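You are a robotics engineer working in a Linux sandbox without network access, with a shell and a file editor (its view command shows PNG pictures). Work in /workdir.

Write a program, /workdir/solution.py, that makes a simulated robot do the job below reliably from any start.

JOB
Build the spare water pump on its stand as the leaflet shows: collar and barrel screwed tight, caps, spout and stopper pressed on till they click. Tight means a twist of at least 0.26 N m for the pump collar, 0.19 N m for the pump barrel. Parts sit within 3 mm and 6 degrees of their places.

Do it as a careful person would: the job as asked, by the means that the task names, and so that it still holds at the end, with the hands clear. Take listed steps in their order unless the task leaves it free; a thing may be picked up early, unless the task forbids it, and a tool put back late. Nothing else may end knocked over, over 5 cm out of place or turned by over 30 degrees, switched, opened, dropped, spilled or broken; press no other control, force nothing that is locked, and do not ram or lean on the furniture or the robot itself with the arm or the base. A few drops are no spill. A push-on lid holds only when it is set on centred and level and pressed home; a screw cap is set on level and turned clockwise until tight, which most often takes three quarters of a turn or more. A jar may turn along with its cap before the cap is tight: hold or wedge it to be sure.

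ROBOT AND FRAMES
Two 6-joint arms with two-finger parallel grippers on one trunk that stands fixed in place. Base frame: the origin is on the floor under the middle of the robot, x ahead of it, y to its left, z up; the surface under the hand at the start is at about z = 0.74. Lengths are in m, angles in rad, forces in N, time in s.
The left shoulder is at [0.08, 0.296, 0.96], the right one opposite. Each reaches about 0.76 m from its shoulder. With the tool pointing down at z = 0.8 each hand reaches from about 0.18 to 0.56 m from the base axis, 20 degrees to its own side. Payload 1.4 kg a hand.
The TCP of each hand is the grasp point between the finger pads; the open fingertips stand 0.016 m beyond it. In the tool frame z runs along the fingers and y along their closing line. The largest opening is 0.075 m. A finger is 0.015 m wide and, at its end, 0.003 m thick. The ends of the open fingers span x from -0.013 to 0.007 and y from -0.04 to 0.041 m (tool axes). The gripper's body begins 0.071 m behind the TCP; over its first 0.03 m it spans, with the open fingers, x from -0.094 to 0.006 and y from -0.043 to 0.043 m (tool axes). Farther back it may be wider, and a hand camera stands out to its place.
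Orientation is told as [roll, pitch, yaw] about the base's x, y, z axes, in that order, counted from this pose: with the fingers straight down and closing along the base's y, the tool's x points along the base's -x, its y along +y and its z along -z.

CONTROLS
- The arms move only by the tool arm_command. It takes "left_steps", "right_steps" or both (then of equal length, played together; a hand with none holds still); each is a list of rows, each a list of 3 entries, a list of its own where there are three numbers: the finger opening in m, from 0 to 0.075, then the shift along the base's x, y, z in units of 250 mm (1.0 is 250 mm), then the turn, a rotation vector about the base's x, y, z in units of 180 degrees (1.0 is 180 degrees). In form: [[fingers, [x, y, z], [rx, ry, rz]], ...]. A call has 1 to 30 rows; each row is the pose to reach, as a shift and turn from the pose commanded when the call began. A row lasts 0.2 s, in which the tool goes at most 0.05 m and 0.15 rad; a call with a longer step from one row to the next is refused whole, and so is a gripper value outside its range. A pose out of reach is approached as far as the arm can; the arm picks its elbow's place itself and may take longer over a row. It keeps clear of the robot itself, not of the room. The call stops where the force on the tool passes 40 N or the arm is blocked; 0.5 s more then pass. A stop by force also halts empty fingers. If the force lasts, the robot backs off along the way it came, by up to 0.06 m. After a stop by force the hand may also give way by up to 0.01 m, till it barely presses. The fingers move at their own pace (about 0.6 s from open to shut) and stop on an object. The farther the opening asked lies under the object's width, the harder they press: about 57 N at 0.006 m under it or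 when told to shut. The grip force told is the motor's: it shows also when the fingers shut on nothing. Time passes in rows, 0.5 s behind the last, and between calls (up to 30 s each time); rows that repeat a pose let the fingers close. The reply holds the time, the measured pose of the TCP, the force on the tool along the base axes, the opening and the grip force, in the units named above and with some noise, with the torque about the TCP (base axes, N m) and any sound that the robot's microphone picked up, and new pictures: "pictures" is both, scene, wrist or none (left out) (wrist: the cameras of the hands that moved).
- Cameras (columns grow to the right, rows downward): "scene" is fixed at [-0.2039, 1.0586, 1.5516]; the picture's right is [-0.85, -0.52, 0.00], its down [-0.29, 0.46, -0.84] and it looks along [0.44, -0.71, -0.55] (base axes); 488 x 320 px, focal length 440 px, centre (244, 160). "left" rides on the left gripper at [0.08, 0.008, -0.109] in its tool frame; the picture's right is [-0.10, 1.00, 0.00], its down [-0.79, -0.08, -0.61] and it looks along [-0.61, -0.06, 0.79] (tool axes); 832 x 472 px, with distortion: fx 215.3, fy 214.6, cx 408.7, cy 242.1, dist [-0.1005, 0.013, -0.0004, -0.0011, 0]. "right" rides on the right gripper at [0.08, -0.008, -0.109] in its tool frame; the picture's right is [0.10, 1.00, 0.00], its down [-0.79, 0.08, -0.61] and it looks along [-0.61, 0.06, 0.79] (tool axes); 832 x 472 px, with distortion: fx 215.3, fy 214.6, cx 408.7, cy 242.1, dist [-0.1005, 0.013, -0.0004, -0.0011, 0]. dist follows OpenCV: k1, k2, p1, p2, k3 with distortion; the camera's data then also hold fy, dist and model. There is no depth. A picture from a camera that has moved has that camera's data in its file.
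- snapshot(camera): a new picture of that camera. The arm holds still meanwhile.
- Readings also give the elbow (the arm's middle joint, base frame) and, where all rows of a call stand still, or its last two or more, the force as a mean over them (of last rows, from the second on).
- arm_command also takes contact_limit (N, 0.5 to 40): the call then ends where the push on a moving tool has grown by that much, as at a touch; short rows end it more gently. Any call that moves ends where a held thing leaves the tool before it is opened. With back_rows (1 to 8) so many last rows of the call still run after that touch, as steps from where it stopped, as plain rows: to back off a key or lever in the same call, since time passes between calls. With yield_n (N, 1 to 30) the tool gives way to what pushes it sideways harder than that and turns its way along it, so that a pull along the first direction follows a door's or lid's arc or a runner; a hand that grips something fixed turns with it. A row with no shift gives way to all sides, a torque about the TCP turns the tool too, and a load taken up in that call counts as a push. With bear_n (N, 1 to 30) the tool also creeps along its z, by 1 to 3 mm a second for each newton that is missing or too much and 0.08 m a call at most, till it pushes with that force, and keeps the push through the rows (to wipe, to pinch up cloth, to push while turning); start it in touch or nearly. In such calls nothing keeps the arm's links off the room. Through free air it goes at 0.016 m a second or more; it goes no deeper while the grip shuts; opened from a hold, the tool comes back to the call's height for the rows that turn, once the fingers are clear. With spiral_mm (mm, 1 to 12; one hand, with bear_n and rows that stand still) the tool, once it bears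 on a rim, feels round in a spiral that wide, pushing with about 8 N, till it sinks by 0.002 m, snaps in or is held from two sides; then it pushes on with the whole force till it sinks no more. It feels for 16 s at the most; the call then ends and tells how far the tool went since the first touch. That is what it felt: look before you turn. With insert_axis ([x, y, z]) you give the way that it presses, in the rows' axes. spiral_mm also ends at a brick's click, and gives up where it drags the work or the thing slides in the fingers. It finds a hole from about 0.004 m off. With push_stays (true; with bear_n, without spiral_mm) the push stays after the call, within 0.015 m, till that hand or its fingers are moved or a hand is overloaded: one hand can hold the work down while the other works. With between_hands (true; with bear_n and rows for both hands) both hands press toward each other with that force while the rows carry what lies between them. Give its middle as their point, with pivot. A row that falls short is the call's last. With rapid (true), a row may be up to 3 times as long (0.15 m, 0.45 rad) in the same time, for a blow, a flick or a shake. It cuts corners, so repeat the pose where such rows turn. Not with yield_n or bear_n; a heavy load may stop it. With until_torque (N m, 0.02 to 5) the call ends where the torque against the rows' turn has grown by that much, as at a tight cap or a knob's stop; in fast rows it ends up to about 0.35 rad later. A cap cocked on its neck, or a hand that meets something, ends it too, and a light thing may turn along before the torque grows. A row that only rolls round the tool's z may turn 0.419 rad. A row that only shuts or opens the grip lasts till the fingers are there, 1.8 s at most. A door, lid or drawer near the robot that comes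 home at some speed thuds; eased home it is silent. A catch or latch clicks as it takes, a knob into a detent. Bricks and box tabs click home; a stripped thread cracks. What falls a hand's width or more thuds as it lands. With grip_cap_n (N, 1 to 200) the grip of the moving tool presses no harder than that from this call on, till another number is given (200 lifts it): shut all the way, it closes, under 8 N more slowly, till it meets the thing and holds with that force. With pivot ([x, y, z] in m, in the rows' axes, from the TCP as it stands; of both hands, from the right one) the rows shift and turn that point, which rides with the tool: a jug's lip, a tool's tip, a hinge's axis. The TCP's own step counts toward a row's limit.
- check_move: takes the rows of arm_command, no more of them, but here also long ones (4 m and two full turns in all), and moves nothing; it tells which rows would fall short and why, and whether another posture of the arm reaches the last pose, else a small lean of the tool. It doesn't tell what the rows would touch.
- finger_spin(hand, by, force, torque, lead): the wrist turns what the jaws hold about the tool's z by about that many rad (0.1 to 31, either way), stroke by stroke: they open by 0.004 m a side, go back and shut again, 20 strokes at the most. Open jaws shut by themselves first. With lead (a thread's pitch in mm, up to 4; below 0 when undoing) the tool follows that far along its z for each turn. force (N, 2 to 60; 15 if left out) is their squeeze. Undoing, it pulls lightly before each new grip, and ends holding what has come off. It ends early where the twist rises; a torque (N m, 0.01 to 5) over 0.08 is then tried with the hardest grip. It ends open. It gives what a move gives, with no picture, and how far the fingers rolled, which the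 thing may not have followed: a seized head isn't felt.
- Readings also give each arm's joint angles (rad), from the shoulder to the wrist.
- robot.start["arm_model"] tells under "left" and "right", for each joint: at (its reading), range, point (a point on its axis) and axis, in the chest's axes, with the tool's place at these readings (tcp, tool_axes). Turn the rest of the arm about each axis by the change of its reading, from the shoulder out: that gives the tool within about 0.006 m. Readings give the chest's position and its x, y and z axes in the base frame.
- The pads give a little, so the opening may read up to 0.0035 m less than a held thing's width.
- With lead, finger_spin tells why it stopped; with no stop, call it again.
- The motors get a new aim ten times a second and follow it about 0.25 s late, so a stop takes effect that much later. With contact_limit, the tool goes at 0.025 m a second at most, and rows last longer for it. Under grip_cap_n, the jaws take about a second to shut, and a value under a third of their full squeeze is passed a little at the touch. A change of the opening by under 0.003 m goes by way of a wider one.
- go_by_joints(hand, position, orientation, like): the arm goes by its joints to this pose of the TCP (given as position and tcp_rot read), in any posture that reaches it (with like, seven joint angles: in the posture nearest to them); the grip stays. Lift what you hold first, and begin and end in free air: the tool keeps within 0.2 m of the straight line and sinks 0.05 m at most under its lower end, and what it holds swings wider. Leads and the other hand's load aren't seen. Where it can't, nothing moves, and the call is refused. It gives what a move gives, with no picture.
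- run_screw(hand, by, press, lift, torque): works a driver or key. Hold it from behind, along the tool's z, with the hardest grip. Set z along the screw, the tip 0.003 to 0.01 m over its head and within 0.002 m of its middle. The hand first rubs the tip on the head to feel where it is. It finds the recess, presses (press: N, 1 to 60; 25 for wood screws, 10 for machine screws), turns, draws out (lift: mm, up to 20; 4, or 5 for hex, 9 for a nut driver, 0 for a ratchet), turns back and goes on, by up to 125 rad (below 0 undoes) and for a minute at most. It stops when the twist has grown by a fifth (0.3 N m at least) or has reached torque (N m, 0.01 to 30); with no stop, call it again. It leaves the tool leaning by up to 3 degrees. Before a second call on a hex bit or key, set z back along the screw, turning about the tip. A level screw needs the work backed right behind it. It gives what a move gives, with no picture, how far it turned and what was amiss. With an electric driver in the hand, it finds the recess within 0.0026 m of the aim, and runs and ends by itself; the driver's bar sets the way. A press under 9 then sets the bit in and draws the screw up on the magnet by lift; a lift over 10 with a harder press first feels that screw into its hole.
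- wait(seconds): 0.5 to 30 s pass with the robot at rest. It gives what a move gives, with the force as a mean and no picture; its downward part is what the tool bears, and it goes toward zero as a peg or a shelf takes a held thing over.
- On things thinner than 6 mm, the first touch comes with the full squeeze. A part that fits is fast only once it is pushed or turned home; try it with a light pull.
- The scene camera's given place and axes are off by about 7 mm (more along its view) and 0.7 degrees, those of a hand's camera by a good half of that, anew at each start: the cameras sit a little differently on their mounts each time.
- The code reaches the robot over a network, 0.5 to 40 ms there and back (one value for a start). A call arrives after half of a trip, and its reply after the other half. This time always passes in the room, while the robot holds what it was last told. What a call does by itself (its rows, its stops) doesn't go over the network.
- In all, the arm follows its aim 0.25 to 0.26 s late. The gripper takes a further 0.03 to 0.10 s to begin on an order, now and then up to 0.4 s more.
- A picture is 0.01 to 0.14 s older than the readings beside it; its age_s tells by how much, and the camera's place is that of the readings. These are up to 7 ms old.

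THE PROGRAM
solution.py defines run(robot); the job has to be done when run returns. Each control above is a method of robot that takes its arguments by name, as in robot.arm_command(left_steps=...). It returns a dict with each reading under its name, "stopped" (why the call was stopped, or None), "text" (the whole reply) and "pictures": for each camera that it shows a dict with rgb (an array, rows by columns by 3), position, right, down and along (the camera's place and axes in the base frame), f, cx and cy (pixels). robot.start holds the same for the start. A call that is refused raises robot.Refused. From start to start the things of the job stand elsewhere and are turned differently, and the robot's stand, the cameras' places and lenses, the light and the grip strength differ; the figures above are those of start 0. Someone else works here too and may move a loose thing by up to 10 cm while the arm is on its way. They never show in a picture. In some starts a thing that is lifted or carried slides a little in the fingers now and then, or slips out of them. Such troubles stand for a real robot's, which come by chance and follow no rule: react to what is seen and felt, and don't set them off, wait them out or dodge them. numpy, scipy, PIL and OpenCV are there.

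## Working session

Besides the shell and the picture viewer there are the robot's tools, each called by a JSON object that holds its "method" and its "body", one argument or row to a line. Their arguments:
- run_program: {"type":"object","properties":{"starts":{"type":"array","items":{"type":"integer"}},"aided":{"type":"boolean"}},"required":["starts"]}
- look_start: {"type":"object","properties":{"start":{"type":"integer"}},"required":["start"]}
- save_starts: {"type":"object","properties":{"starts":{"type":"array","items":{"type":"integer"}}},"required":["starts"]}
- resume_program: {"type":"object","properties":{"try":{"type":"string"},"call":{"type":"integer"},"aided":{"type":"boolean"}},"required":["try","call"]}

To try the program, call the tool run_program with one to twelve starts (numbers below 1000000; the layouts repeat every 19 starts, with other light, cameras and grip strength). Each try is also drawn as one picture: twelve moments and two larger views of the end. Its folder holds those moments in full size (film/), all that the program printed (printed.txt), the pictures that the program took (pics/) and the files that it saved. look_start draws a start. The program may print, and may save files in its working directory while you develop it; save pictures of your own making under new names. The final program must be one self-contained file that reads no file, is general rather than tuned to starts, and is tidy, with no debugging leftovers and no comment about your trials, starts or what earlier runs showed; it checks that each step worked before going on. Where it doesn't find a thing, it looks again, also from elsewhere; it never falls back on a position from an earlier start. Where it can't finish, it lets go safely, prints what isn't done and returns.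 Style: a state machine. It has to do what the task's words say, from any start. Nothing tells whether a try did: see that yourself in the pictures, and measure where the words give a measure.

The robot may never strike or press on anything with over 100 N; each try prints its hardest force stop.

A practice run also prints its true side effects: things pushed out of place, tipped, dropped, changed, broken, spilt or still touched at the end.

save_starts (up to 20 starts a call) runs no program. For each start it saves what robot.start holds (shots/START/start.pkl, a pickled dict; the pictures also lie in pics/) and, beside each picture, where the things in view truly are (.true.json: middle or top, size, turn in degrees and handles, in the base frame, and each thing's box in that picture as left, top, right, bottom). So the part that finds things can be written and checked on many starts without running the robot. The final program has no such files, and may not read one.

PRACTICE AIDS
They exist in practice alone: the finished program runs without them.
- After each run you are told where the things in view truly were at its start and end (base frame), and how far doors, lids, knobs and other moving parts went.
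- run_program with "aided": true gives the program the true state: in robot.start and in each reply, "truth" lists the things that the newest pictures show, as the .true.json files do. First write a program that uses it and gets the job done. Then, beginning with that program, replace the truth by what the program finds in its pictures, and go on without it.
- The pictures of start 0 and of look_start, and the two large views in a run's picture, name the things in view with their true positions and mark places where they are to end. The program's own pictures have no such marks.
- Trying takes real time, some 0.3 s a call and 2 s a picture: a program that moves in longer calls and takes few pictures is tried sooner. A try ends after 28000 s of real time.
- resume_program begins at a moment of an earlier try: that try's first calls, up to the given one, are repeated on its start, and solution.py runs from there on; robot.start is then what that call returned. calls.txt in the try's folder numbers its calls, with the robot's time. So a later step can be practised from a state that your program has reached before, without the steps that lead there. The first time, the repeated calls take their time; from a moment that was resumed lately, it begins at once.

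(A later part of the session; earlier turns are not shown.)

```bash
cd /workdir; cat src/35_search* src/40_arm*
```

```text
# ---------------------------------------------------------------- finding things

def hues(view, board, blockers):
    """Redness, blueness and brightness of each pixel, against the colour of the board as this camera last saw it."""
    image = cv2.GaussianBlur(np.float32(view.image), (0, 0), 1.0)
    points = carry(board.pose(), grid(np.linspace(-0.36, 0.36, 48), np.linspace(-0.13, 0.13, 16)))
    colours = sample(image, view.pixels(points))[view.shows(points, blockers)]
    if len(colours) >= 20:
        greenness = np.log(colours + 4) @ [-0.7, 1, -0.3]
        typical = abs(greenness - np.sort(greenness)[int(0.8 * len(colours))]) < 0.05
        view.camera.board_colour = np.median(colours[typical], axis=0)
    if view.camera.board_colour is None:
        return None
    red, green, blue = np.moveaxis(np.log(image / (view.camera.board_colour + 1) + 0.15), 2, 0)
    return red - green, blue - green, (red + green + blue) / 3 - np.log(1.15)


def best_place(votes, points, template, spins):
    """The pose at which a template, a function of its own x and y, gathers most votes on a map."""
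    offsets = grid(*[np.arange(-44, 45) * np.linalg.norm(points[1, 0] - points[0, 0])] * 2)
    scores = np.array([cv2.filter2D(np.float32(votes), -1, np.float32(template(*(offsets @ turn(spin * UP)).T[:2]).T),
                                    borderType=cv2.BORDER_CONSTANT) for spin in spins])
    k, i, j = np.unravel_index(scores.argmax(), scores.shape)
    return pose(turn(spins[k] * UP), points[i, j])


def board_guess(views, blockers):
    """Where the pictures show a green area of the board's size."""
    points, votes = grid(np.arange(0.1, 0.8, 0.01), np.arange(-0.7, 0.9, 0.01), BOARD_TOP), 0
    for view in views:
        red, green, _ = np.log(sample(cv2.blur(view.image, (5, 5)), view.pixels(points)) + 4).transpose(2, 0, 1)
        seen = view.shows(points, blockers)
        votes = votes + seen * (2 * ramp(green - red, *np.percentile((green - red)[seen], [40, 90])) - 1)
    return best_place(votes, points, lambda x, y: (abs(x) < BOARD_SIZE[0]) & (abs(y) < BOARD_SIZE[1]),
                      np.arange(-120, -59, 3) * DEG)


def fit_board(view, board, blockers):
    """Fit the board to the area that has its colour, which shadows along its edges don't have."""
    colours = hues(view, board, blockers)
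    if colours is None:
        return
    red, blue, light = colours
    area = np.uint8((red < 0.05) & (red > -0.15) & (abs(blue) < 0.12) & (light < 0.42))
    sketch = copy.copy(view)
    sketch.lens, sketch.focal, sketch.centre = np.zeros(5), np.array([200.0, 200.0]), np.array([420.0, 280.0])
    rays = grid(np.arange(-420, 420) / 200, np.arange(-280, 280) / 200, 1).transpose(1, 0, 2)
    area = cv2.remap(cv2.dilate(cv2.erode(area, np.ones((7, 7))), np.ones((9, 9))), np.float32(view.local_pixels(rays)),
                     None, cv2.INTER_NEAREST)
    if area.mean() < 0.02:
        return
    border = max(cv2.findContours(area, cv2.RETR_EXTERNAL, cv2.CHAIN_APPROX_NONE)[0], key=cv2.contourArea)
    sketch.image = np.dstack([cv2.GaussianBlur(cv2.fillPoly(0 * area + 200, [cv2.convexHull(border)], 0), (0, 0), 1)] * 3)
    sketch.covers = view.covers
    sketch.fit([board], blockers, (60, 45, 30, 20, 14, 10, 7, 5, 4, 3))


class Sighting:
    """A view that is kept for searching, with images of how like each part's colour its pixels are."""

    BENCH = 0.005 * grid(np.arange(-111, 111), np.arange(-38, 61))

    def __init__(self, view, board, own, colours):
        self.view, self.board = copy.copy(view), board
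        self.view.camera, self.own = view.camera.frozen(board), [body.frozen(board) for body in own]
        red, blue, light = colours
        bench = carry(board.pose(), self.BENCH)
        self.seen = self.view.shows(bench[1::3, 1::3], own).repeat(3, 0).repeat(3, 1)
        beside = (abs(self.BENCH[..., :2]) - BOARD_SIZE).max(2)
        table = view.pixels(bench)[self.seen & (beside > 0.015) & (beside < 0.06) & (self.BENCH[..., 1] > -0.15)]
        table_blue, table_light = (np.median(sample(image, table[None])) if len(table) else usual
                                   for image, usual in ((blue, -0.05), (light, 0.45)))
        likeness = {None: np.min([ramp(red, 0.02, 0.06), ramp(red, 0.26, 0.2), ramp(blue - table_blue, 0.018, 0.045),
                                  ramp(blue, 0.2, 0.12), ramp(light, -0.25, 0)], axis=0),
                    "leaflet": ramp(light - table_light, 0.1, 0.4)}
        for name, (a, b) in HUES.items():
            along, across = (red * a + blue * b) / np.hypot(a, b), abs(red * b - blue * a) / np.hypot(a, b)
            likeness[name] = ramp(along / np.hypot(a, b), 0.3, 0.65) * ramp(across - 0.2 * along, 0.13, 0.03)
        likeness["stand"] = np.maximum(likeness["stand"], 0.5 * np.min([ramp(red + blue, 0.05, 0.12), ramp(red, 0.2, 0.15),
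                                                                  ramp(blue, 0.01, 0.04), ramp(light, 0.25, 0.1)], axis=0))
        self.images = {name: np.uint8(255 * image) for name, image in likeness.items()}

    def likeness(self, body):
        return self.images.get(body.name, self.images[None])

    def map(self, body, height):
        """How like the body the bench looks, on a level at that height over the board."""
        return self.seen * sample(self.likeness(body),
                                  self.view.pixels(carry(self.board.pose(), self.BENCH + height * UP))) / 255


def leaflet_guess(leaflet, sightings):
    """Where a bright sheet of the leaflet's width rises from the table, in the board's frame."""
    votes = sum(s.map(leaflet, -4 * MM) for s in sightings) / (sum(s.seen for s in sightings) + 0.5)
    points = Sighting.BENCH[::2, ::2] + (TABLE - BOARD_TOP) * UP
    foot = best_place((votes * (Sighting.BENCH[..., 1] > BOARD_SIZE[1]))[::2, ::2], points,
                      lambda x, y: (abs(y) < 0.035) * (abs(x) < 0.26) * np.where((abs(x) < 0.21) & (y > -MM), 1, -1),
                      np.arange(-21, 22, 3) * DEG)
    return foot @ shift(y=91 * MM)


Find = namedtuple("Find", "score place part")


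def merit(option):
    return option.score


class Finder:
    """Looks for parts in kept views: first by their colour, then by their outline in each resting pose."""

    OWN = (Sighting.BENCH[..., :2] < NEIGHBOUR).any(2)
    RING = np.array([turn(k * np.pi / 16 * UP)[:, 0] for k in range(32)])

    def __init__(self, cell, sightings):
        self.cell, self.sightings = cell, sightings

    def spots(self, part, height):
        """Places on the bench where something has about the part's colour and size."""
        size = np.clip(np.ptp(part.core[:, 0]) / 0.01, 1.2, 5)
        votes = np.zeros(self.OWN.shape)
        for sighting in self.sightings:
            like = np.float32(sighting.map(part, height))
            blob = cv2.GaussianBlur(like, (0, 0), 0.6 * size) - cv2.GaussianBlur(like, (0, 0), 2 * size)
            votes = votes + np.sqrt(np.maximum(cv2.dilate(blob, np.ones((3, 3))), 0))
        votes = cv2.GaussianBlur(votes / (sum(s.seen for s in self.sightings) + 0.5), (0, 0), 1)
        peaks = (votes == cv2.dilate(votes, np.ones((7, 7)))) & (votes > 0.1) & self.OWN
        return Sighting.BENCH[peaks][np.argsort(-votes[peaks])]

    def poses(self, part, spot, rest):
        """Ways in which the part may rest so at a spot: flat on a surface, or leaning over an edge."""
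        if rest is part.rests[0] and part.name == "spout":
            return [SPOUT_HOLDER]
        floors = self.cell.floor(spot + (part.radius + 10 * MM) * self.RING, part)
        supports = [shift(z=height) for height in np.unique(floors)]
        if np.ptp(floors) and rest is part.rests[0] and part.radius > 0.012 and part.name != "stand":
            across = np.cross(UP, unit((floors.mean() - floors) @ self.RING))
            supports += [pose(turn(lean * across), (floors.min() + lean * part.radius) * UP)
                         for lean in np.ptp(floors) / part.radius * np.array([0.6, 0.85])]
        return [pose(t=spot) @ support @ pose(turn(k * 105 * DEG * UP)) @ rest
                for k in range(1 if abs(rest[2, 2]) > 0.99 else 24) for support in supports]

    def stands(self, part, place):
        """Whether a part could stand upright so, neither sunk into an edge nor afloat."""
        def gaps(radius):
            ring = carry(place, radius * self.RING)
            return ring[:, 2] - self.cell.floor(ring, part)

        if part.name in ("spout", "stand") or tilt(place) < DEG:
            return part.name in ("spout", "stand") or gaps(part.radius - 3 * MM).min() > -MM and gaps(3 * MM).min() < MM
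        return gaps(5 * MM).max() > 2 * MM and gaps(part.radius + 2 * MM)[carry(place, self.RING)[:, 2].argmax()] < 9 * MM

    def judge(self, part, solids, place, sightings, summed=False):
        """How well the views show the solids near a pose, and the pose shifted to where they do best.

        The score is a mean over the outline; if summed, every edge that fits better than by chance adds to it."""
        ghost, board = copy.copy(part), self.cell.board.pose()
        ghost.parent, ghost.local, ghost.solids = None, board @ place, solids
        middle, total, weight = carry(place, part.middle), np.zeros(SHIFTS.shape[:2]), 0.15
        for sighting, blockers in sightings:
            view = sighting.view
            outline = view.outline(ghost, blockers)
            share = len(outline) / max(outline.total, 1)
            if share > 0.4 and len(outline) > 7:
                shifts = view.pixels(carry(board, middle + SHIFTS)) - view.pixels(carry(board, middle))
                reach = int(min(np.abs(shifts).max(), 30)) + 2
                score = cv2.dilate(view.matches(outline, reach, sighting.likeness(part)), np.ones((3, 3)))
                score = sample(np.maximum(score, 0.85 * cv2.dilate(score, np.ones((7, 7)))), shifts + reach)
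                total += len(outline) * (score - 0.2) if summed else share * score
                weight += 0 if summed else share
        total = cv2.GaussianBlur(total, (0, 0), 0.6)
        return total.max() / weight, pose(t=SHIFTS[np.unravel_index(total.argmax(), total.shape)]) @ place

    def witnesses(self, part, middle):
        """The sightings that show a place best, each with the bodies that hide some of what is around it."""
        point, found = carry(self.cell.board.pose(), middle), []
        around = point + part.size * np.vstack([np.eye(3), -np.eye(3), np.zeros(3)]) * 0.8
        others = [body for body in self.cell.things() if body is not part]
        for sighting in self.sightings:
            view = sighting.view
            if view.covers(point):
                blockers = [body for body in sighting.own + others if view.hidden(around, [body]).any()]
                sight = point - view.camera.place()
                quality = view.shows(around, blockers).mean() ** 2 * (sight @ view.camera.pose()[:3, 2]) / (sight @ sight) ** 1.5
                found.append((quality, sighting, blockers))
        return [entry[1:] for entry in sorted(found, key=lambda entry: -entry[0])[:4] if entry[0] > 0]

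    def best(self, part, rest, spot):
        """The best match of the part's core at a spot. Standing firm on the board is preferred where it fits as well."""
        def rated(place, witnesses):
            score, place = self.judge(part, part.solids[:None if part.name == "spout" else 1], place, witnesses)
            score -= 0.07 if rest is not part.rests[0] else 0 if self.stands(part, place) else 0.15
            score -= 0.05 * sum(np.hypot(*(place[:3, 3] - miss)[:2]) < 0.025 for miss in part.misses)
            return Find(score - 0.04 * (abs(place[:2, 3]) > BOARD_SIZE + 0.02).any(), place, part)

        witnesses, tried = self.witnesses(part, spot + carry(rest, part.middle)[2] * UP), []
        for place in self.poses(part, spot, rest):
            tried.append(rated(place, witnesses[:1]))
            if len(tried) == 7 and max(tried, key=merit).score < 0.18:
                break
        return max((rated(find.place, witnesses) if find.score > 0.15 else find for find in sorted(tried, key=merit)[-4:]),
                   key=merit)

    def spun(self, part, place):
        """The pose turned to where the whole part fits best: about its own axis, or if it lies, end for end."""
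        witnesses = self.witnesses(part, carry(place, part.middle))[:2]
        if abs(place[2, 2]) < 0.5:
            spins = [about(carry(place, part.middle), (half + k) * DEG * UP) @ place
                     for half in (0, 180) for k in (-10, -5, 0, 5, 10)]
            return max((self.judge(part, part.solids, T, witnesses, True) for T in spins), key=lambda pair: pair[0])[1]
        spins = [place @ pose(turn(k * 6 * DEG * UP)) for k in range({"stand": 30, "collar": 60}.get(part.name, 1))]
        return max(spins, key=lambda T: self.judge(part, part.solids, T, witnesses)[0])

    def vacant(self, spot, room):
        """Whether neither the leaflet nor a known part stands at a spot."""
        x, y, _ = carry(inverse(self.cell.leaflet.local), spot)
        return (abs(x) > 0.225 or y < -0.105) and all(
            np.hypot(*(spot - carry(part.local, part.middle))[:2]) > room + np.ptp(part.core, axis=0).min() / 2
            for part in self.cell.loose())

    def finds(self, part, rests, near):
        """Matches at the likeliest spots that no known part takes up, if asked only around `near`."""
        for rest in rests:
            if rest is part.rests[0] and part.name == "spout":
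                spots = [carry(SPOUT_HOLDER, part.middle) * [1, 1, 0]]
            else:
                spots = [spot for spot in self.spots(part, carry(rest, part.middle)[2] - 3 * MM)
                         if self.vacant(spot, 0) and (near is None or np.hypot(*(spot - near)[:2]) < 0.15)]
            yield from (self.best(part, rest, spot) for spot in spots[:5 if part.name in HUES else 24 // len(rests) + 4])

    def search(self, parts, near=None):
        """Enter the parts that are found in the belief: first those that clearly stand upright, then the rest."""
        for least, count in ((0.66, 1), (0.33, None)):
            finds = [find for part in parts if not part.known for find in self.finds(part, part.rests[:count], near)]
            for score, place, part in sorted(finds, key=merit, reverse=True):
                if score > least and not part.known and self.vacant(carry(place, part.middle), 2 * MM):
                    place = self.spun(part, place)
                    firm = min(abs(place[2, 2] - rest[2, 2]) for rest in part.rests) < 1e-4 and part.name != "spout"
                    part.put(self.cell.board, place, doubt(4, 0.3, 0.1, 5) if firm else doubt(4, 1.5, 3, 5))
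                    part.known = True


# ---------------------------------------------------------------- arms

class Kinematics:
    """Closed-form kinematics of one arm. Joints: base, shoulder, elbow, wrist pitch, wrist yaw, roll."""

    UPPER, FORE, CRANK, WRIST, HAND, OFFSET = 0.264, 0.2523, 0.2402, 0.0741, 0.166, 0.044

    def __init__(self, model, chest):
        self.sign = -model["axis"][0][2]
        self.base = np.array([*model["point"][0][:2], model["point"][1][2]]) + chest
        self.low, self.high = np.delete(np.array(model["range"]), 2, 0).T
        self.low[2] = self.CRANK + 0.3

    def plane(self, base_angle):
        a = -self.sign * base_angle
        out, side = np.array([np.cos(a), np.sin(a), 0]), np.array([-np.sin(a), np.cos(a), 0])
        return side, lambda lean: np.sin(lean) * out + np.cos(lean) * UP

    def chain(self, q):
        """A point on each joint's axis, the axes, and the pose of the tool."""
        side, way = self.plane(q[0])
        shoulder = self.base + 0.02 * way(np.pi / 2)
        elbow = shoulder + self.UPPER * way(q[1])
        wrist = elbow + self.FORE * way(q[1] + q[2] - self.CRANK)
        lean, yaw = q[1] + q[2] + q[3], self.sign * (q[4] - np.pi / 2)
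        knuckle = wrist + self.WRIST * way(lean)
        z = way(lean) * np.cos(yaw) + side * np.sin(yaw)
        x = turn(-self.sign * q[5] * z) @ way(lean + np.pi / 2)
        tool = pose(np.column_stack([x, np.cross(z, x), z]), knuckle + self.HAND * z + self.OFFSET * x)
        axes = [-self.sign * UP, side, side, side, -self.sign * way(lean + np.pi / 2), -self.sign * z]
        return np.array([self.base, shoulder, elbow, wrist, knuckle, knuckle]), np.array(axes), tool

    def forward(self, q):
        return self.chain(q)[2]

    def links(self, q, first):
        """Points along the arm from one joint to the last, and in the motor that stands out from the wrist."""
        points, axes, _ = self.chain(q)
        motor = points[4] + 0.06 * self.sign * axes[4] + 0.1 * (points[3] - points[4])
        return np.vstack([np.linspace(a, b, 7) for a, b in zip(points[first:4], points[first + 1:])] + [motor])

    def joints(self, T):
        """Joint angles for a pose of the tool; beyond its reach the elbow bends the wrong way."""
        x, z = T[:3, 0], T[:3, 2]
        knuckle = T[:3, 3] - self.HAND * z - self.OFFSET * x - self.base
        base = -self.sign * heading(knuckle)
        side, way = self.plane(base)
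        lean = np.arctan2(z @ way(np.pi / 2), z[2]) % (2 * np.pi)
        wrist = knuckle - self.WRIST * way(lean)
        out, up = wrist @ way(np.pi / 2) - 0.02, wrist[2]
        cosine = max((out ** 2 + up ** 2 - self.UPPER ** 2 - self.FORE ** 2) / (2 * self.UPPER * self.FORE), -1)
        bend = np.arccos(cosine) if cosine < 1 else 4 * (1 - cosine)
        shoulder = np.arctan2(out, up) - np.arctan2(self.FORE * np.sin(bend), self.UPPER + self.FORE * np.cos(bend))
        front = way(lean + np.pi / 2)
        return np.array([base, shoulder, bend + self.CRANK, lean - shoulder - bend - self.CRANK,
                         np.pi / 2 + self.sign * np.arcsin(np.clip(z @ side, -1, 1)),
                         -self.sign * np.arctan2(x @ np.cross(z, front), x @ front)])

    def room(self, q):
        """How far the nearest joint is from its end; negative if it is past it."""
        return min((q - self.low).min(), (self.high - q).min())

    def within_reach(self, T):
        q = self.joints(T)
        return T if self.room(q) > 0.005 else self.forward(np.clip(q, self.low + 0.005, self.high - 0.005))


class ArmError:
    """Where the tool truly is for given readings: a skewed mount, joint offsets and sag, all learned."""

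    SIGMA = np.array([0.01] * 3 + [0.025] * 2 + [0.02, 0.025, 0.025, 0.05, 0.05, 0.04] + [0.001, 0.002, 0.005, 0.02])
    MASSES = (1.5, 1.0, 0.5, 0.9)

    def __init__(self, belief, kinematics):
        self.kinematics, self.values = kinematics, np.zeros(len(self.SIGMA))
        self.read = self.cached = None
        belief.add(self, self.SIGMA)

    def nudge(self, step):
        self.values, self.cached = self.values + step, None

    def note(self, read):
        self.read, self.cached = read, None

    def correct(self, read):
        """The true pose for a pose as read, and how it moves with each error."""
        points, axes, tool = self.kinematics.chain(self.kinematics.joints(read))
        weights = [(points[1] + points[2]) / 2, (points[2] + points[3]) / 2, points[4], points[4] + 0.07 * tool[:3, 2]]
        sag = np.array([sum(-9.8 * mass * np.cross(at - points[j], UP) @ axes[j]
                            for mass, at in zip(self.MASSES[j - 1:], weights[j - 1:])) for j in (1, 2, 3, 4)])
        angles = self.values[3:11] + np.r_[0, 0, 0, sag * self.values[11:], 0]
        motion, twists = pose(t=self.values[:3]), []
        for point, axis, angle in zip([points[0], points[0], *points], [*np.eye(3)[:2], *axes], angles):
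            moved = motion[:3, :3] @ axis
            twists.append(np.r_[np.cross(carry(motion, point), moved), moved])
            motion = motion @ about(point, axis * angle)
        twists = np.array(twists).T
        return motion @ read, np.hstack([np.eye(6)[:, :3], twists, twists[:, 3:7] * sag])

    def reading_for(self, true, rounds=5):
        read = true
        for _ in range(rounds):
            read = read @ inverse(self.correct(read)[0]) @ true
        return read

    def pose(self):
        self.cached = self.cached or self.correct(self.read)
        return self.cached[0]

    def rates(self):
        self.pose()
        rates = np.zeros((6, len(self.belief.spread)))
        rates[:, self.slot] = self.cached[1]
        return rates
```

```bash
cd /workdir; cat src/50_hand*
```

```text
class Setback(Exception):
    """A move or a step didn't go as planned."""


class Arm:
    """One arm: its frames in the belief, and its moves. Goals are true poses of the tool, aims are as read."""

    OPEN, NARROW = 0.075, 0.03
    SHAKE = np.array([0.006, 0.02, -0.02, 0.018, 0.016, 0.012])
    LAG = np.array([[-0.005, -0.005, -0.003, -0.03, -0.03, -0.03], [0.005, 0.005, 0.008, 0.03, 0.03, 0.03]])

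    def __init__(self, cell, side):
        start = cell.robot.start
        self.cell, self.side, self.opening, self.held, self.pinch = cell, side, self.OPEN, None, None
        self.kinematics = Kinematics(start["arm_model"][side], start["chest position"])
        self.error = ArmError(cell.belief, self.kinematics)
        self.tool, self.read = Frame(cell.belief, self.error), np.eye(4)
        self.fingers = Body(cell.belief, "fingers", finger_solids(self.OPEN), DARK, self.tool)
        self.hand = Body(cell.belief, "hand", hand_solids(self.OPEN), DARK, self.tool)
        self.note(start)
        self.aim, self.lag, self.free = self.read, np.zeros(6), None
        outward = np.sign(self.kinematics.base[1]) * 35 * DEG
        self.home = self.kinematics.joints(pose(hand_axes(outward, -0.3), self.kinematics.base * [1, 1, 0]
                                                + turn(outward * UP) @ [0.28, 0, 1.02]))
        self.mount = inverse(self.read) @ camera_pose(start["pictures"][side])
        self.camera = Camera(cell.belief, self.tool, self.mount, doubt(3, 3, 0.35, 0.35))

    def note(self, reply):
        roll, pitch, yaw = reply[self.side + "_tcp_rot"]
        self.moved_to(pose(hand_axes(yaw, pitch, roll), reply[self.side + "_position"]))
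        self.gap, self.force = reply[self.side + "_finger_gap"], np.array(reply[self.side + "_contact_force"])
        self.fingers.shape(finger_solids(round(self.gap, 4)))
        self.hand.shape(hand_solids(round(self.gap, 3)))

    def moved_to(self, read):
        change = inverse(self.read) @ read
        moved = np.linalg.norm(change[:3, 3]) / 0.1 + np.linalg.norm(rotvec(change[:3, :3])) / 0.5
        self.read = read
        self.error.note(read)
        if moved > 0.01:
            self.cell.belief.fade(self.tool, np.exp(-moved), doubt(0.6, 0.6, 0.1, 0.15))

    def pose(self):
        return self.tool.pose()

    def reading_for(self, goal):
        return self.error.reading_for(goal @ inverse(self.tool.local))

    def joints(self):
        return self.kinematics.joints(self.read)

    def joints_for(self, goal):
        return self.kinematics.joints(self.error.reading_for(goal, 1))

    def ahead(self, read):
        """The aim at which the soft arm comes to rest at a reading."""
        return pose(turn(self.lag[3:]) @ read[:3, :3], read[:3, 3] + self.lag[:3])

    def aim_for(self, goal):
        return self.ahead(self.reading_for(goal))

    def call(self, aims, **options):
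        """Send the arm through some aims. Tells why it ended short, if it did."""
        aims = [self.kinematics.within_reach(aim) for aim in aims]
        rows = [[min(self.opening, self.OPEN), list((T[:3, 3] - self.aim[:3, 3]) / 0.25),
                 list(rotvec(T[:3, :3] @ self.aim[:3, :3].T) / np.pi)] for T in aims]
        reply = self.cell.note(self.cell.robot.arm_command(**{self.side + "_steps": rows}, **options))
        self.cell.listen(self, reply["text"])
        stop = reply["stopped"] or ("out of reach" if "out of reach" in reply["text"] else None)
        self.aim = self.read if stop else aims[-1]
        if self.held and self.gap < 0.5 * STEPS[self.held.name].width:
            part = self.held
            self.cell.lose(part)
            raise Setback(f"the {part.name} slipped out of the fingers")
        return stop

    @staticmethod
    def line(start, end, stride=0.048, twist=0.145):
        step, spin = end[:3, 3] - start[:3, 3], rotvec(end[:3, :3] @ start[:3, :3].T)
        count = int(max(np.linalg.norm(step) / stride, np.linalg.norm(spin) / twist)) + 1
        return [pose(turn(spin * k / count) @ start[:3, :3], start[:3, 3] + step * k / count)
                for k in range(1, count + 1)]

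    def follow(self, aims, **options):
        """Like call, for any number of aims at any distance."""
        aims = [T for a, b in zip([self.aim] + aims, aims) for T in self.line(a, b)]
        while aims:
            turned = np.cumsum([np.linalg.norm(rotvec(a[:3, :3].T @ b[:3, :3])) for a, b in zip([self.aim] + aims, aims)])
            count = min(30, int((turned < 3.1).sum()))
            stop, aims = self.call(aims[:count], **options), aims[count:]
            if stop:
                return stop
        return None

    def go(self, aims):
        stop = self.follow(aims)
        if stop:
            raise Setback(f"the {self.side} arm was stopped: {stop}")

    def straight(self, goal, stride=0.012):
        self.go(self.line(self.aim, self.aim_for(goal), stride))

    def move(self, way):
        """Shift the hand; where it can't rise straight, the whole arm leans back."""
        aim = pose(t=way) @ self.aim
        if self.kinematics.room(self.kinematics.joints(aim)) < 0:
            aim = self.kinematics.forward(self.kinematics.joints(self.aim) - [0, way[2] / 0.42, 0, 0, 0, 0])
        if way.any():
            aims = self.line(self.aim, aim, 0.005)
            self.go(self.shaken(aims, [0.5] * len(aims)) + aims[-1:])

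    def shaken(self, aims, strengths):
        """Aims with all joints rocking about them, so that friction can't hold the joints back."""
        rows = []
        for k, (aim, strength) in enumerate(zip(aims, strengths)):
            signs = np.array([(-1) ** ((k + 1) // 2)] + 5 * [(-1) ** (k // 2)])
            rows.append(self.kinematics.forward(self.kinematics.joints(aim) + strength * self.SHAKE * signs))
        return rows

    def settle(self, goal, tries=1, within=doubt(0.3, 0.75)):
        """Come to rest at a goal in free air, learning how far the arm stays behind its aim."""
        wanted = self.reading_for(goal)
        for _ in range(tries):
            aim = self.ahead(wanted)
            aims = self.line(self.aim, aim, 0.006)[:-1]
            self.go(self.shaken(aims + [aim] * 12, [0.7] * len(aims) + list(np.linspace(1.05, 0.15, 12))) + [aim])
            miss = np.r_[(wanted - self.read)[:3, 3], rotvec(wanted[:3, :3] @ self.read[:3, :3].T)]
            if miss[2] < -9 * MM or np.hypot(*miss[:2]) > 10 * MM:
                raise Setback(f"something is in the way of the {self.side} hand")
            gain = 0.4 + 0.3 * ramp(abs(miss) / ([MM] * 3 + [0.004] * 3), 1, 4)
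            self.lag = np.clip(self.lag + gain * miss, *self.LAG)
            if np.linalg.norm(miss[:3] / within[:3]) < 1:
                return

    def glide(self, goal, strength=0.75, rows=8):
        """Go a short way in touch with things, rocking slightly."""
        aims = self.line(self.aim, self.aim_for(goal), 0.002)
        aims += aims[-1:] * max(2, rows - len(aims))
        self.go(self.shaken(aims, [strength] * len(aims)) + aims[-1:])

    def rock(self, goal, radius):
        """Press lightly toward a goal while circling around it."""
        aim = self.aim_for(goal)
        aims = [pose(t=radius * turn(k * 15 * DEG * UP)[:, 0]) @ aim for k in range(24)] + [aim] * 4
        self.go(self.shaken(aims, [0.9] * len(aims)) + [aim])

    def relax(self):
        """Stop pressing on whatever the hand touches."""
        self.go(self.line(self.aim, self.ahead(self.read), 0.006))

    def grip(self, opening, **options):
        self.opening = opening
        self.call([self.aim] * 3, **options)

    def release(self, opening):
        """Open the fingers, but not against anything beside them. A light push down lasts until they let go."""
        before, rest = self.gap, self.ahead(self.read)
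        excess = (rest - self.aim)[2, 3] - 0.013
        if excess > 0.005:
            self.go(self.line(self.aim, lifted(self.aim, excess), 0.006))
        self.opening = opening
        self.go([rest] * 3)
        if self.gap < min(opening, self.OPEN) - 3 * MM:
            self.grip((before + self.gap) / 2)

    def hold(self, part, point):
        """Note that the fingers have closed on a point of a part."""
        lean = 1 if tilt(part.pose()) < 3 * DEG else 3
        part.attach(self.tool)
        self.held, self.pinch = part, point
        self.centre(doubt(1 + abs(carry(part.local, point)[1]) / MM, 0.7, lean, 2))

    def centre(self, sigma):
        """The held part may have shifted by about sigma, but its axis is midway between the pads."""
        part, belief = self.held, self.cell.belief
        belief.loosen(part, sigma, self.pinch)
        points, across = self.pinch - np.outer([0, 0.02], UP), part.local[1, :3]
        rates = np.zeros((2, len(belief.spread)))
        rates[:, part.slot] = np.hstack([[across] * 2, np.cross(points, across)])
        belief.observe(rates, -carry(part.local, points)[:, 1], np.array([0.3, 0.6]) * MM)

    def calibrate(self, views):
        """Find where the camera sits on the hand: there the open fingers stand out dark in all views."""
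        outline = views[0].outline(self.fingers)
        offsets = np.stack(np.meshgrid(*[np.arange(-15, 16, 1.5)] * 2, np.arange(-18, 19, 3)), -1).reshape(-1, 1, 3) * MM
        pixels = views[0].local_pixels(carry(inverse(self.camera.pose()), outline.points) - offsets)
        light = sum(np.log(cv2.blur(np.float32(view.image).mean(2), (3, 3)) + 8) for view in views) / len(views)
        rise = sample(light, pixels + 1.5 * outline.normals) - sample(light, pixels - 1.5 * outline.normals)
        best = offsets[np.tanh(rise / 0.3).mean(1).argmax(), 0]
        self.camera.put(self.tool, self.camera.local @ pose(t=best), doubt(1.5, 2.5, 0.35, 0.35))

    def look(self):
        return self.view(self.cell.note(self.cell.robot.snapshot(camera=self.side)))

    def view(self, reply):
        picture = reply["pictures"][self.side]
        self.moved_to(camera_pose(picture) @ inverse(self.mount))
        return View(picture, self.camera)


class Cell:
    """The two arms and all that is known about the bench."""

    def __init__(self, robot):
        self.robot, self.belief, self.clicked, self.unseen = robot, Belief(), set(), 0
        self.arms = [Arm(self, side) for side in ("left", "right")]
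        self.platform = Body(self.belief, "platform", PLATFORM, DARK)
        self.board = Body(self.belief, "board", BOARD, DARK, blur=0.25)
        self.holders = Body(self.belief, "holders", HOLDERS, LIGHT, self.board, blur=0.4)
        self.leaflet = Body(self.belief, "leaflet", LEAFLET, LIGHT, self.board, blur=2)
        self.parts = {name: Part(self.belief, name, self.board) for name in STEPS}
        self.stand, self.readings = self.parts["stand"], {}
        self.note(robot.start)

    def note(self, reply):
        if "left_position" in reply or "right_position" in reply:
            self.readings = {**self.readings, **reply, "pictures": None, "text": ""}
            for arm in self.arms:
                arm.note(self.readings)
        return reply

    def listen(self, arm, text):
        """A snap tells that the part at hand has clicked on, a pop that it has come off again."""
        pressed = [part for part in self.pump() + [arm.held] if part and STEPS[part.name].joint == "pressed"]
        for sound in re.findall(r"\b(?:snap|pop)\b", text) if pressed else ():
            part = min(pressed, key=lambda part: (part is not arm.held, np.linalg.norm(part.place() - arm.pose()[:3, 3])))
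            self.clicked = self.clicked | {part} if sound == "snap" else self.clicked - {part}

    def other(self, arm):
        return self.arms[arm is self.arms[0]]

    def loose(self):
        return [part for part in self.parts.values() if part.known and part.parent is self.board]

    def pump(self):
        """The stand and what is on it."""
        return [part for part in self.parts.values() if self.stand.known and self.stand in (part, part.parent)]

    def things(self):
        return [body for body in (self.leaflet, self.holders, *self.parts.values())
                if body.known and (self.stand.known or body.parent is not self.stand)]

    def own(self):
        """The pieces of the robot that get into its pictures."""
        return [self.platform] + [body for arm in self.arms for body in (arm.fingers, arm.hand)]

    def floor(self, points, part=None):
        """The height of what lies under points, all in the board's frame: table, board or the stand's plate."""
        heights = np.where((abs(points[..., :2]) < BOARD_SIZE).all(-1), 0, TABLE - BOARD_TOP)
        if self.stand.known and part is not self.stand:
            local = carry(inverse(self.stand.pose()) @ self.board.pose(), points)
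            heights[(abs(local[..., :2]) < PLATE[:2]).all(-1)] = PLATE[2]
        return heights

    def seat(self, part):
        """Where a part belongs: upright on the stand, over the part that takes it."""
        step = STEPS[part.name]
        host = self.parts[step.host]
        host = host.local if host.parent is self.stand else np.eye(4) if host is self.stand else (
            inverse(self.stand.pose()) @ self.seat(host))
        place = pose(turn(heading(host[:, 0]) * UP), host[:3, 3]) @ SOCKETS.get(part.name, np.eye(4))
        return self.stand.pose() @ lifted(place, step.seat - place[2, 3])

    def lose(self, part):
        """Forget where a part is; its frame keeps the place where it was last."""
        part.attach(self.board)
        part.known = False
        for arm in self.arms:
            arm.held = None if arm.held is part else arm.held

    def sighting(self, view):
        colours = hues(view, self.board, self.own() + self.pump())
        return [Sighting(view, self.board, self.own(), colours)] if colours else []

    def study(self, arm, view, focus=(), count=6):
        """Fit the fingers, the bodies in focus and the largest others. Tells how well each shows, if at all."""
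        blockers, eye = self.things() + self.own(), view.camera.place()
        others = sorted((body for body in self.things() if body not in (*focus, self.leaflet)
                         and view.covers(carry(body.pose(), body.middle))),
                        key=lambda body: np.linalg.norm(body.place() - eye) / min(body.size, 0.05))
        shown = {}
        for body in (arm.fingers, *others[:2], *focus, *others[2:]):
            if body in focus or len(shown) <= count:
                score = view.locate(body, blockers)
                shown.update({} if score is None else {body: score})
        view.fit([body for body, score in shown.items() if score > body.least], blockers)
        return shown

    def see(self, arm, focus=(), view=None):
        """Take a picture and learn from it. It is a setback if something in focus isn't at its place."""
        view = view or arm.look()
        shown, gone = self.study(arm, view, focus), []
        drift = view.drift(self.pump(), self.things() + self.own()) if set(focus) & set(self.pump()) else None
        if drift is not None:
            print("The stand has shifted.")
            self.stand.local = pose(t=drift @ self.board.pose()[:3, :3]) @ self.stand.local
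            self.belief.loosen(self.stand, doubt(2 + 0.4 * np.linalg.norm(drift) / MM, 0, 0, 3))
            shown = self.study(arm, view, focus)
        for part in self.loose():
            family = [body for body in (self.pump() if part is self.stand else [part]) if body in shown]
            if any(shown[body] > body.least for body in family):
                self.unseen *= part is not self.stand
            elif family and (part in focus or view.clear(part, self.things() + self.own())) and self.trace(arm, view, part):
                print(f"The {part.name} was not at its place" + ("; found it again." if part.known else "."))
                gone.append(part)
        for part in set(gone) & {*focus, self.stand}:
            raise Setback(f"the {part.name} has moved")
        return shown

    def trace(self, arm, view, part):
        """Look nearby for a part that doesn't show; tells if it's gone. The stand, often in shadow, gets some grace."""
        place, spread, part.known = part.local, self.belief.spread.copy(), False
        Finder(self, self.sighting(view)).search([part], place[:3, 3])
        if part is self.stand:
            self.unseen += 1
            if self.unseen < 4 and (not part.known or np.linalg.norm((part.local - place)[:3, 3]) < 0.01):
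                part.local, self.belief.spread, part.known = place, spread, True
                return False
        if part.known:
            self.study(arm, view, [part], 0)
        part.misses.append(place[:3, 3])
        return True

    def examine(self, arm, part):
        """See a part that is to be picked. On an edge it may lean; if it shows poorly, it may be elsewhere."""
        view, spot, blockers = arm.look(), part.local[:3, 3] * [1, 1, 0], self.things() + self.own()
        free = part.parent is self.board and part is not self.stand
        if free and part.name != "spout" and tilt(part.local) < 30 * DEG:
            places = [place @ pose(turn(heading(part.local[:, 0]) * UP))
                      for place in Finder(self, []).poses(part, spot, part.rests[0])]
            if len(places) > 1 and view.choose(part, places, blockers, 0.05):
                self.belief.loosen(part, doubt(4, 1.5, 3, 2))
        if self.see(arm, [part], view).get(part, 0) < 0.5 and free:
            finder, part.known = Finder(self, self.sighting(view)), False
            places = [finder.spun(part, find.place) for find in finder.finds(part, part.rests, spot) if find.score > 0.33]
            part.known = True
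            if view.choose(part, places, blockers, 0.15, reach=4):
                part.put(self.board, part.local, doubt(4, 1.5, 3, 5))
                self.see(arm, [part], view)

    def inspect(self, arm, focus=(), lean=0.6):
        """See how a part sits in the fingers: it may have slid down in them, or turned by about `lean` degrees."""
        part, view = arm.held, arm.look()
        self.study(arm, view, count=0)
        down = -arm.pose()[2, :3] * [1, 0, 1]
        places = [pose(t=slide * MM * down) @ part.local for slide in (4, 8, 12)]
        if view.choose(part, places, self.things() + self.own(), 0.12, 0.3, reach=2):
            print(f"The {part.name} has slid in the fingers.")
            arm.centre(doubt(1.2, 2.5, 2, 1))
        else:
            arm.centre(doubt(0.7, 1.5, lean, 0.7))
        return self.see(arm, [*focus, part], view)

    def find_spin(self, arm, part):
        """See a part that has been turned on the pump."""
        view = arm.look()
        if not part.round:
            view.choose(part, [part.local @ pose(turn(angle * DEG * UP)) for angle in range(-84, 85, 8)],
                        self.things() + self.own(), 0.06)
        return self.see(arm, [part], view)

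    def take_stock(self, shots):
        """Find everything from scratch in pictures that are kept with their arms and readings."""
        def replay():
            for arm, readings, reply in shots:
                self.note(readings)
                yield arm, arm.view(reply)
            self.note(now)

        now, sightings = self.readings, []
        for arm in () if self.leaflet.known else self.arms:
            arm.calibrate([view for owner, view in replay() if owner is arm])
        for arm, view in replay():
            self.study(arm, view)
            fit_board(view, self.board, self.own())
            sightings += self.sighting(view)
        if not self.leaflet.known:
            self.leaflet.put(self.board, leaflet_guess(self.leaflet, sightings), doubt(12, 0.3, 0.1, 3))
        self.leaflet.known = self.holders.known = True
        Finder(self, sightings).search(self.parts.values())
        for arm in self.arms:
            self.belief.loosen(arm.error, 0.2 * ArmError.SIGMA)
            self.belief.loosen(arm.camera, doubt(0.5, 0.5, 0.1, 0.1))
        for arm, view in replay():
            self.study(arm, view, count=14)
            view.fit([self.leaflet], self.things() + self.own(), (10, 7, 5, 4, 3, 2))
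```

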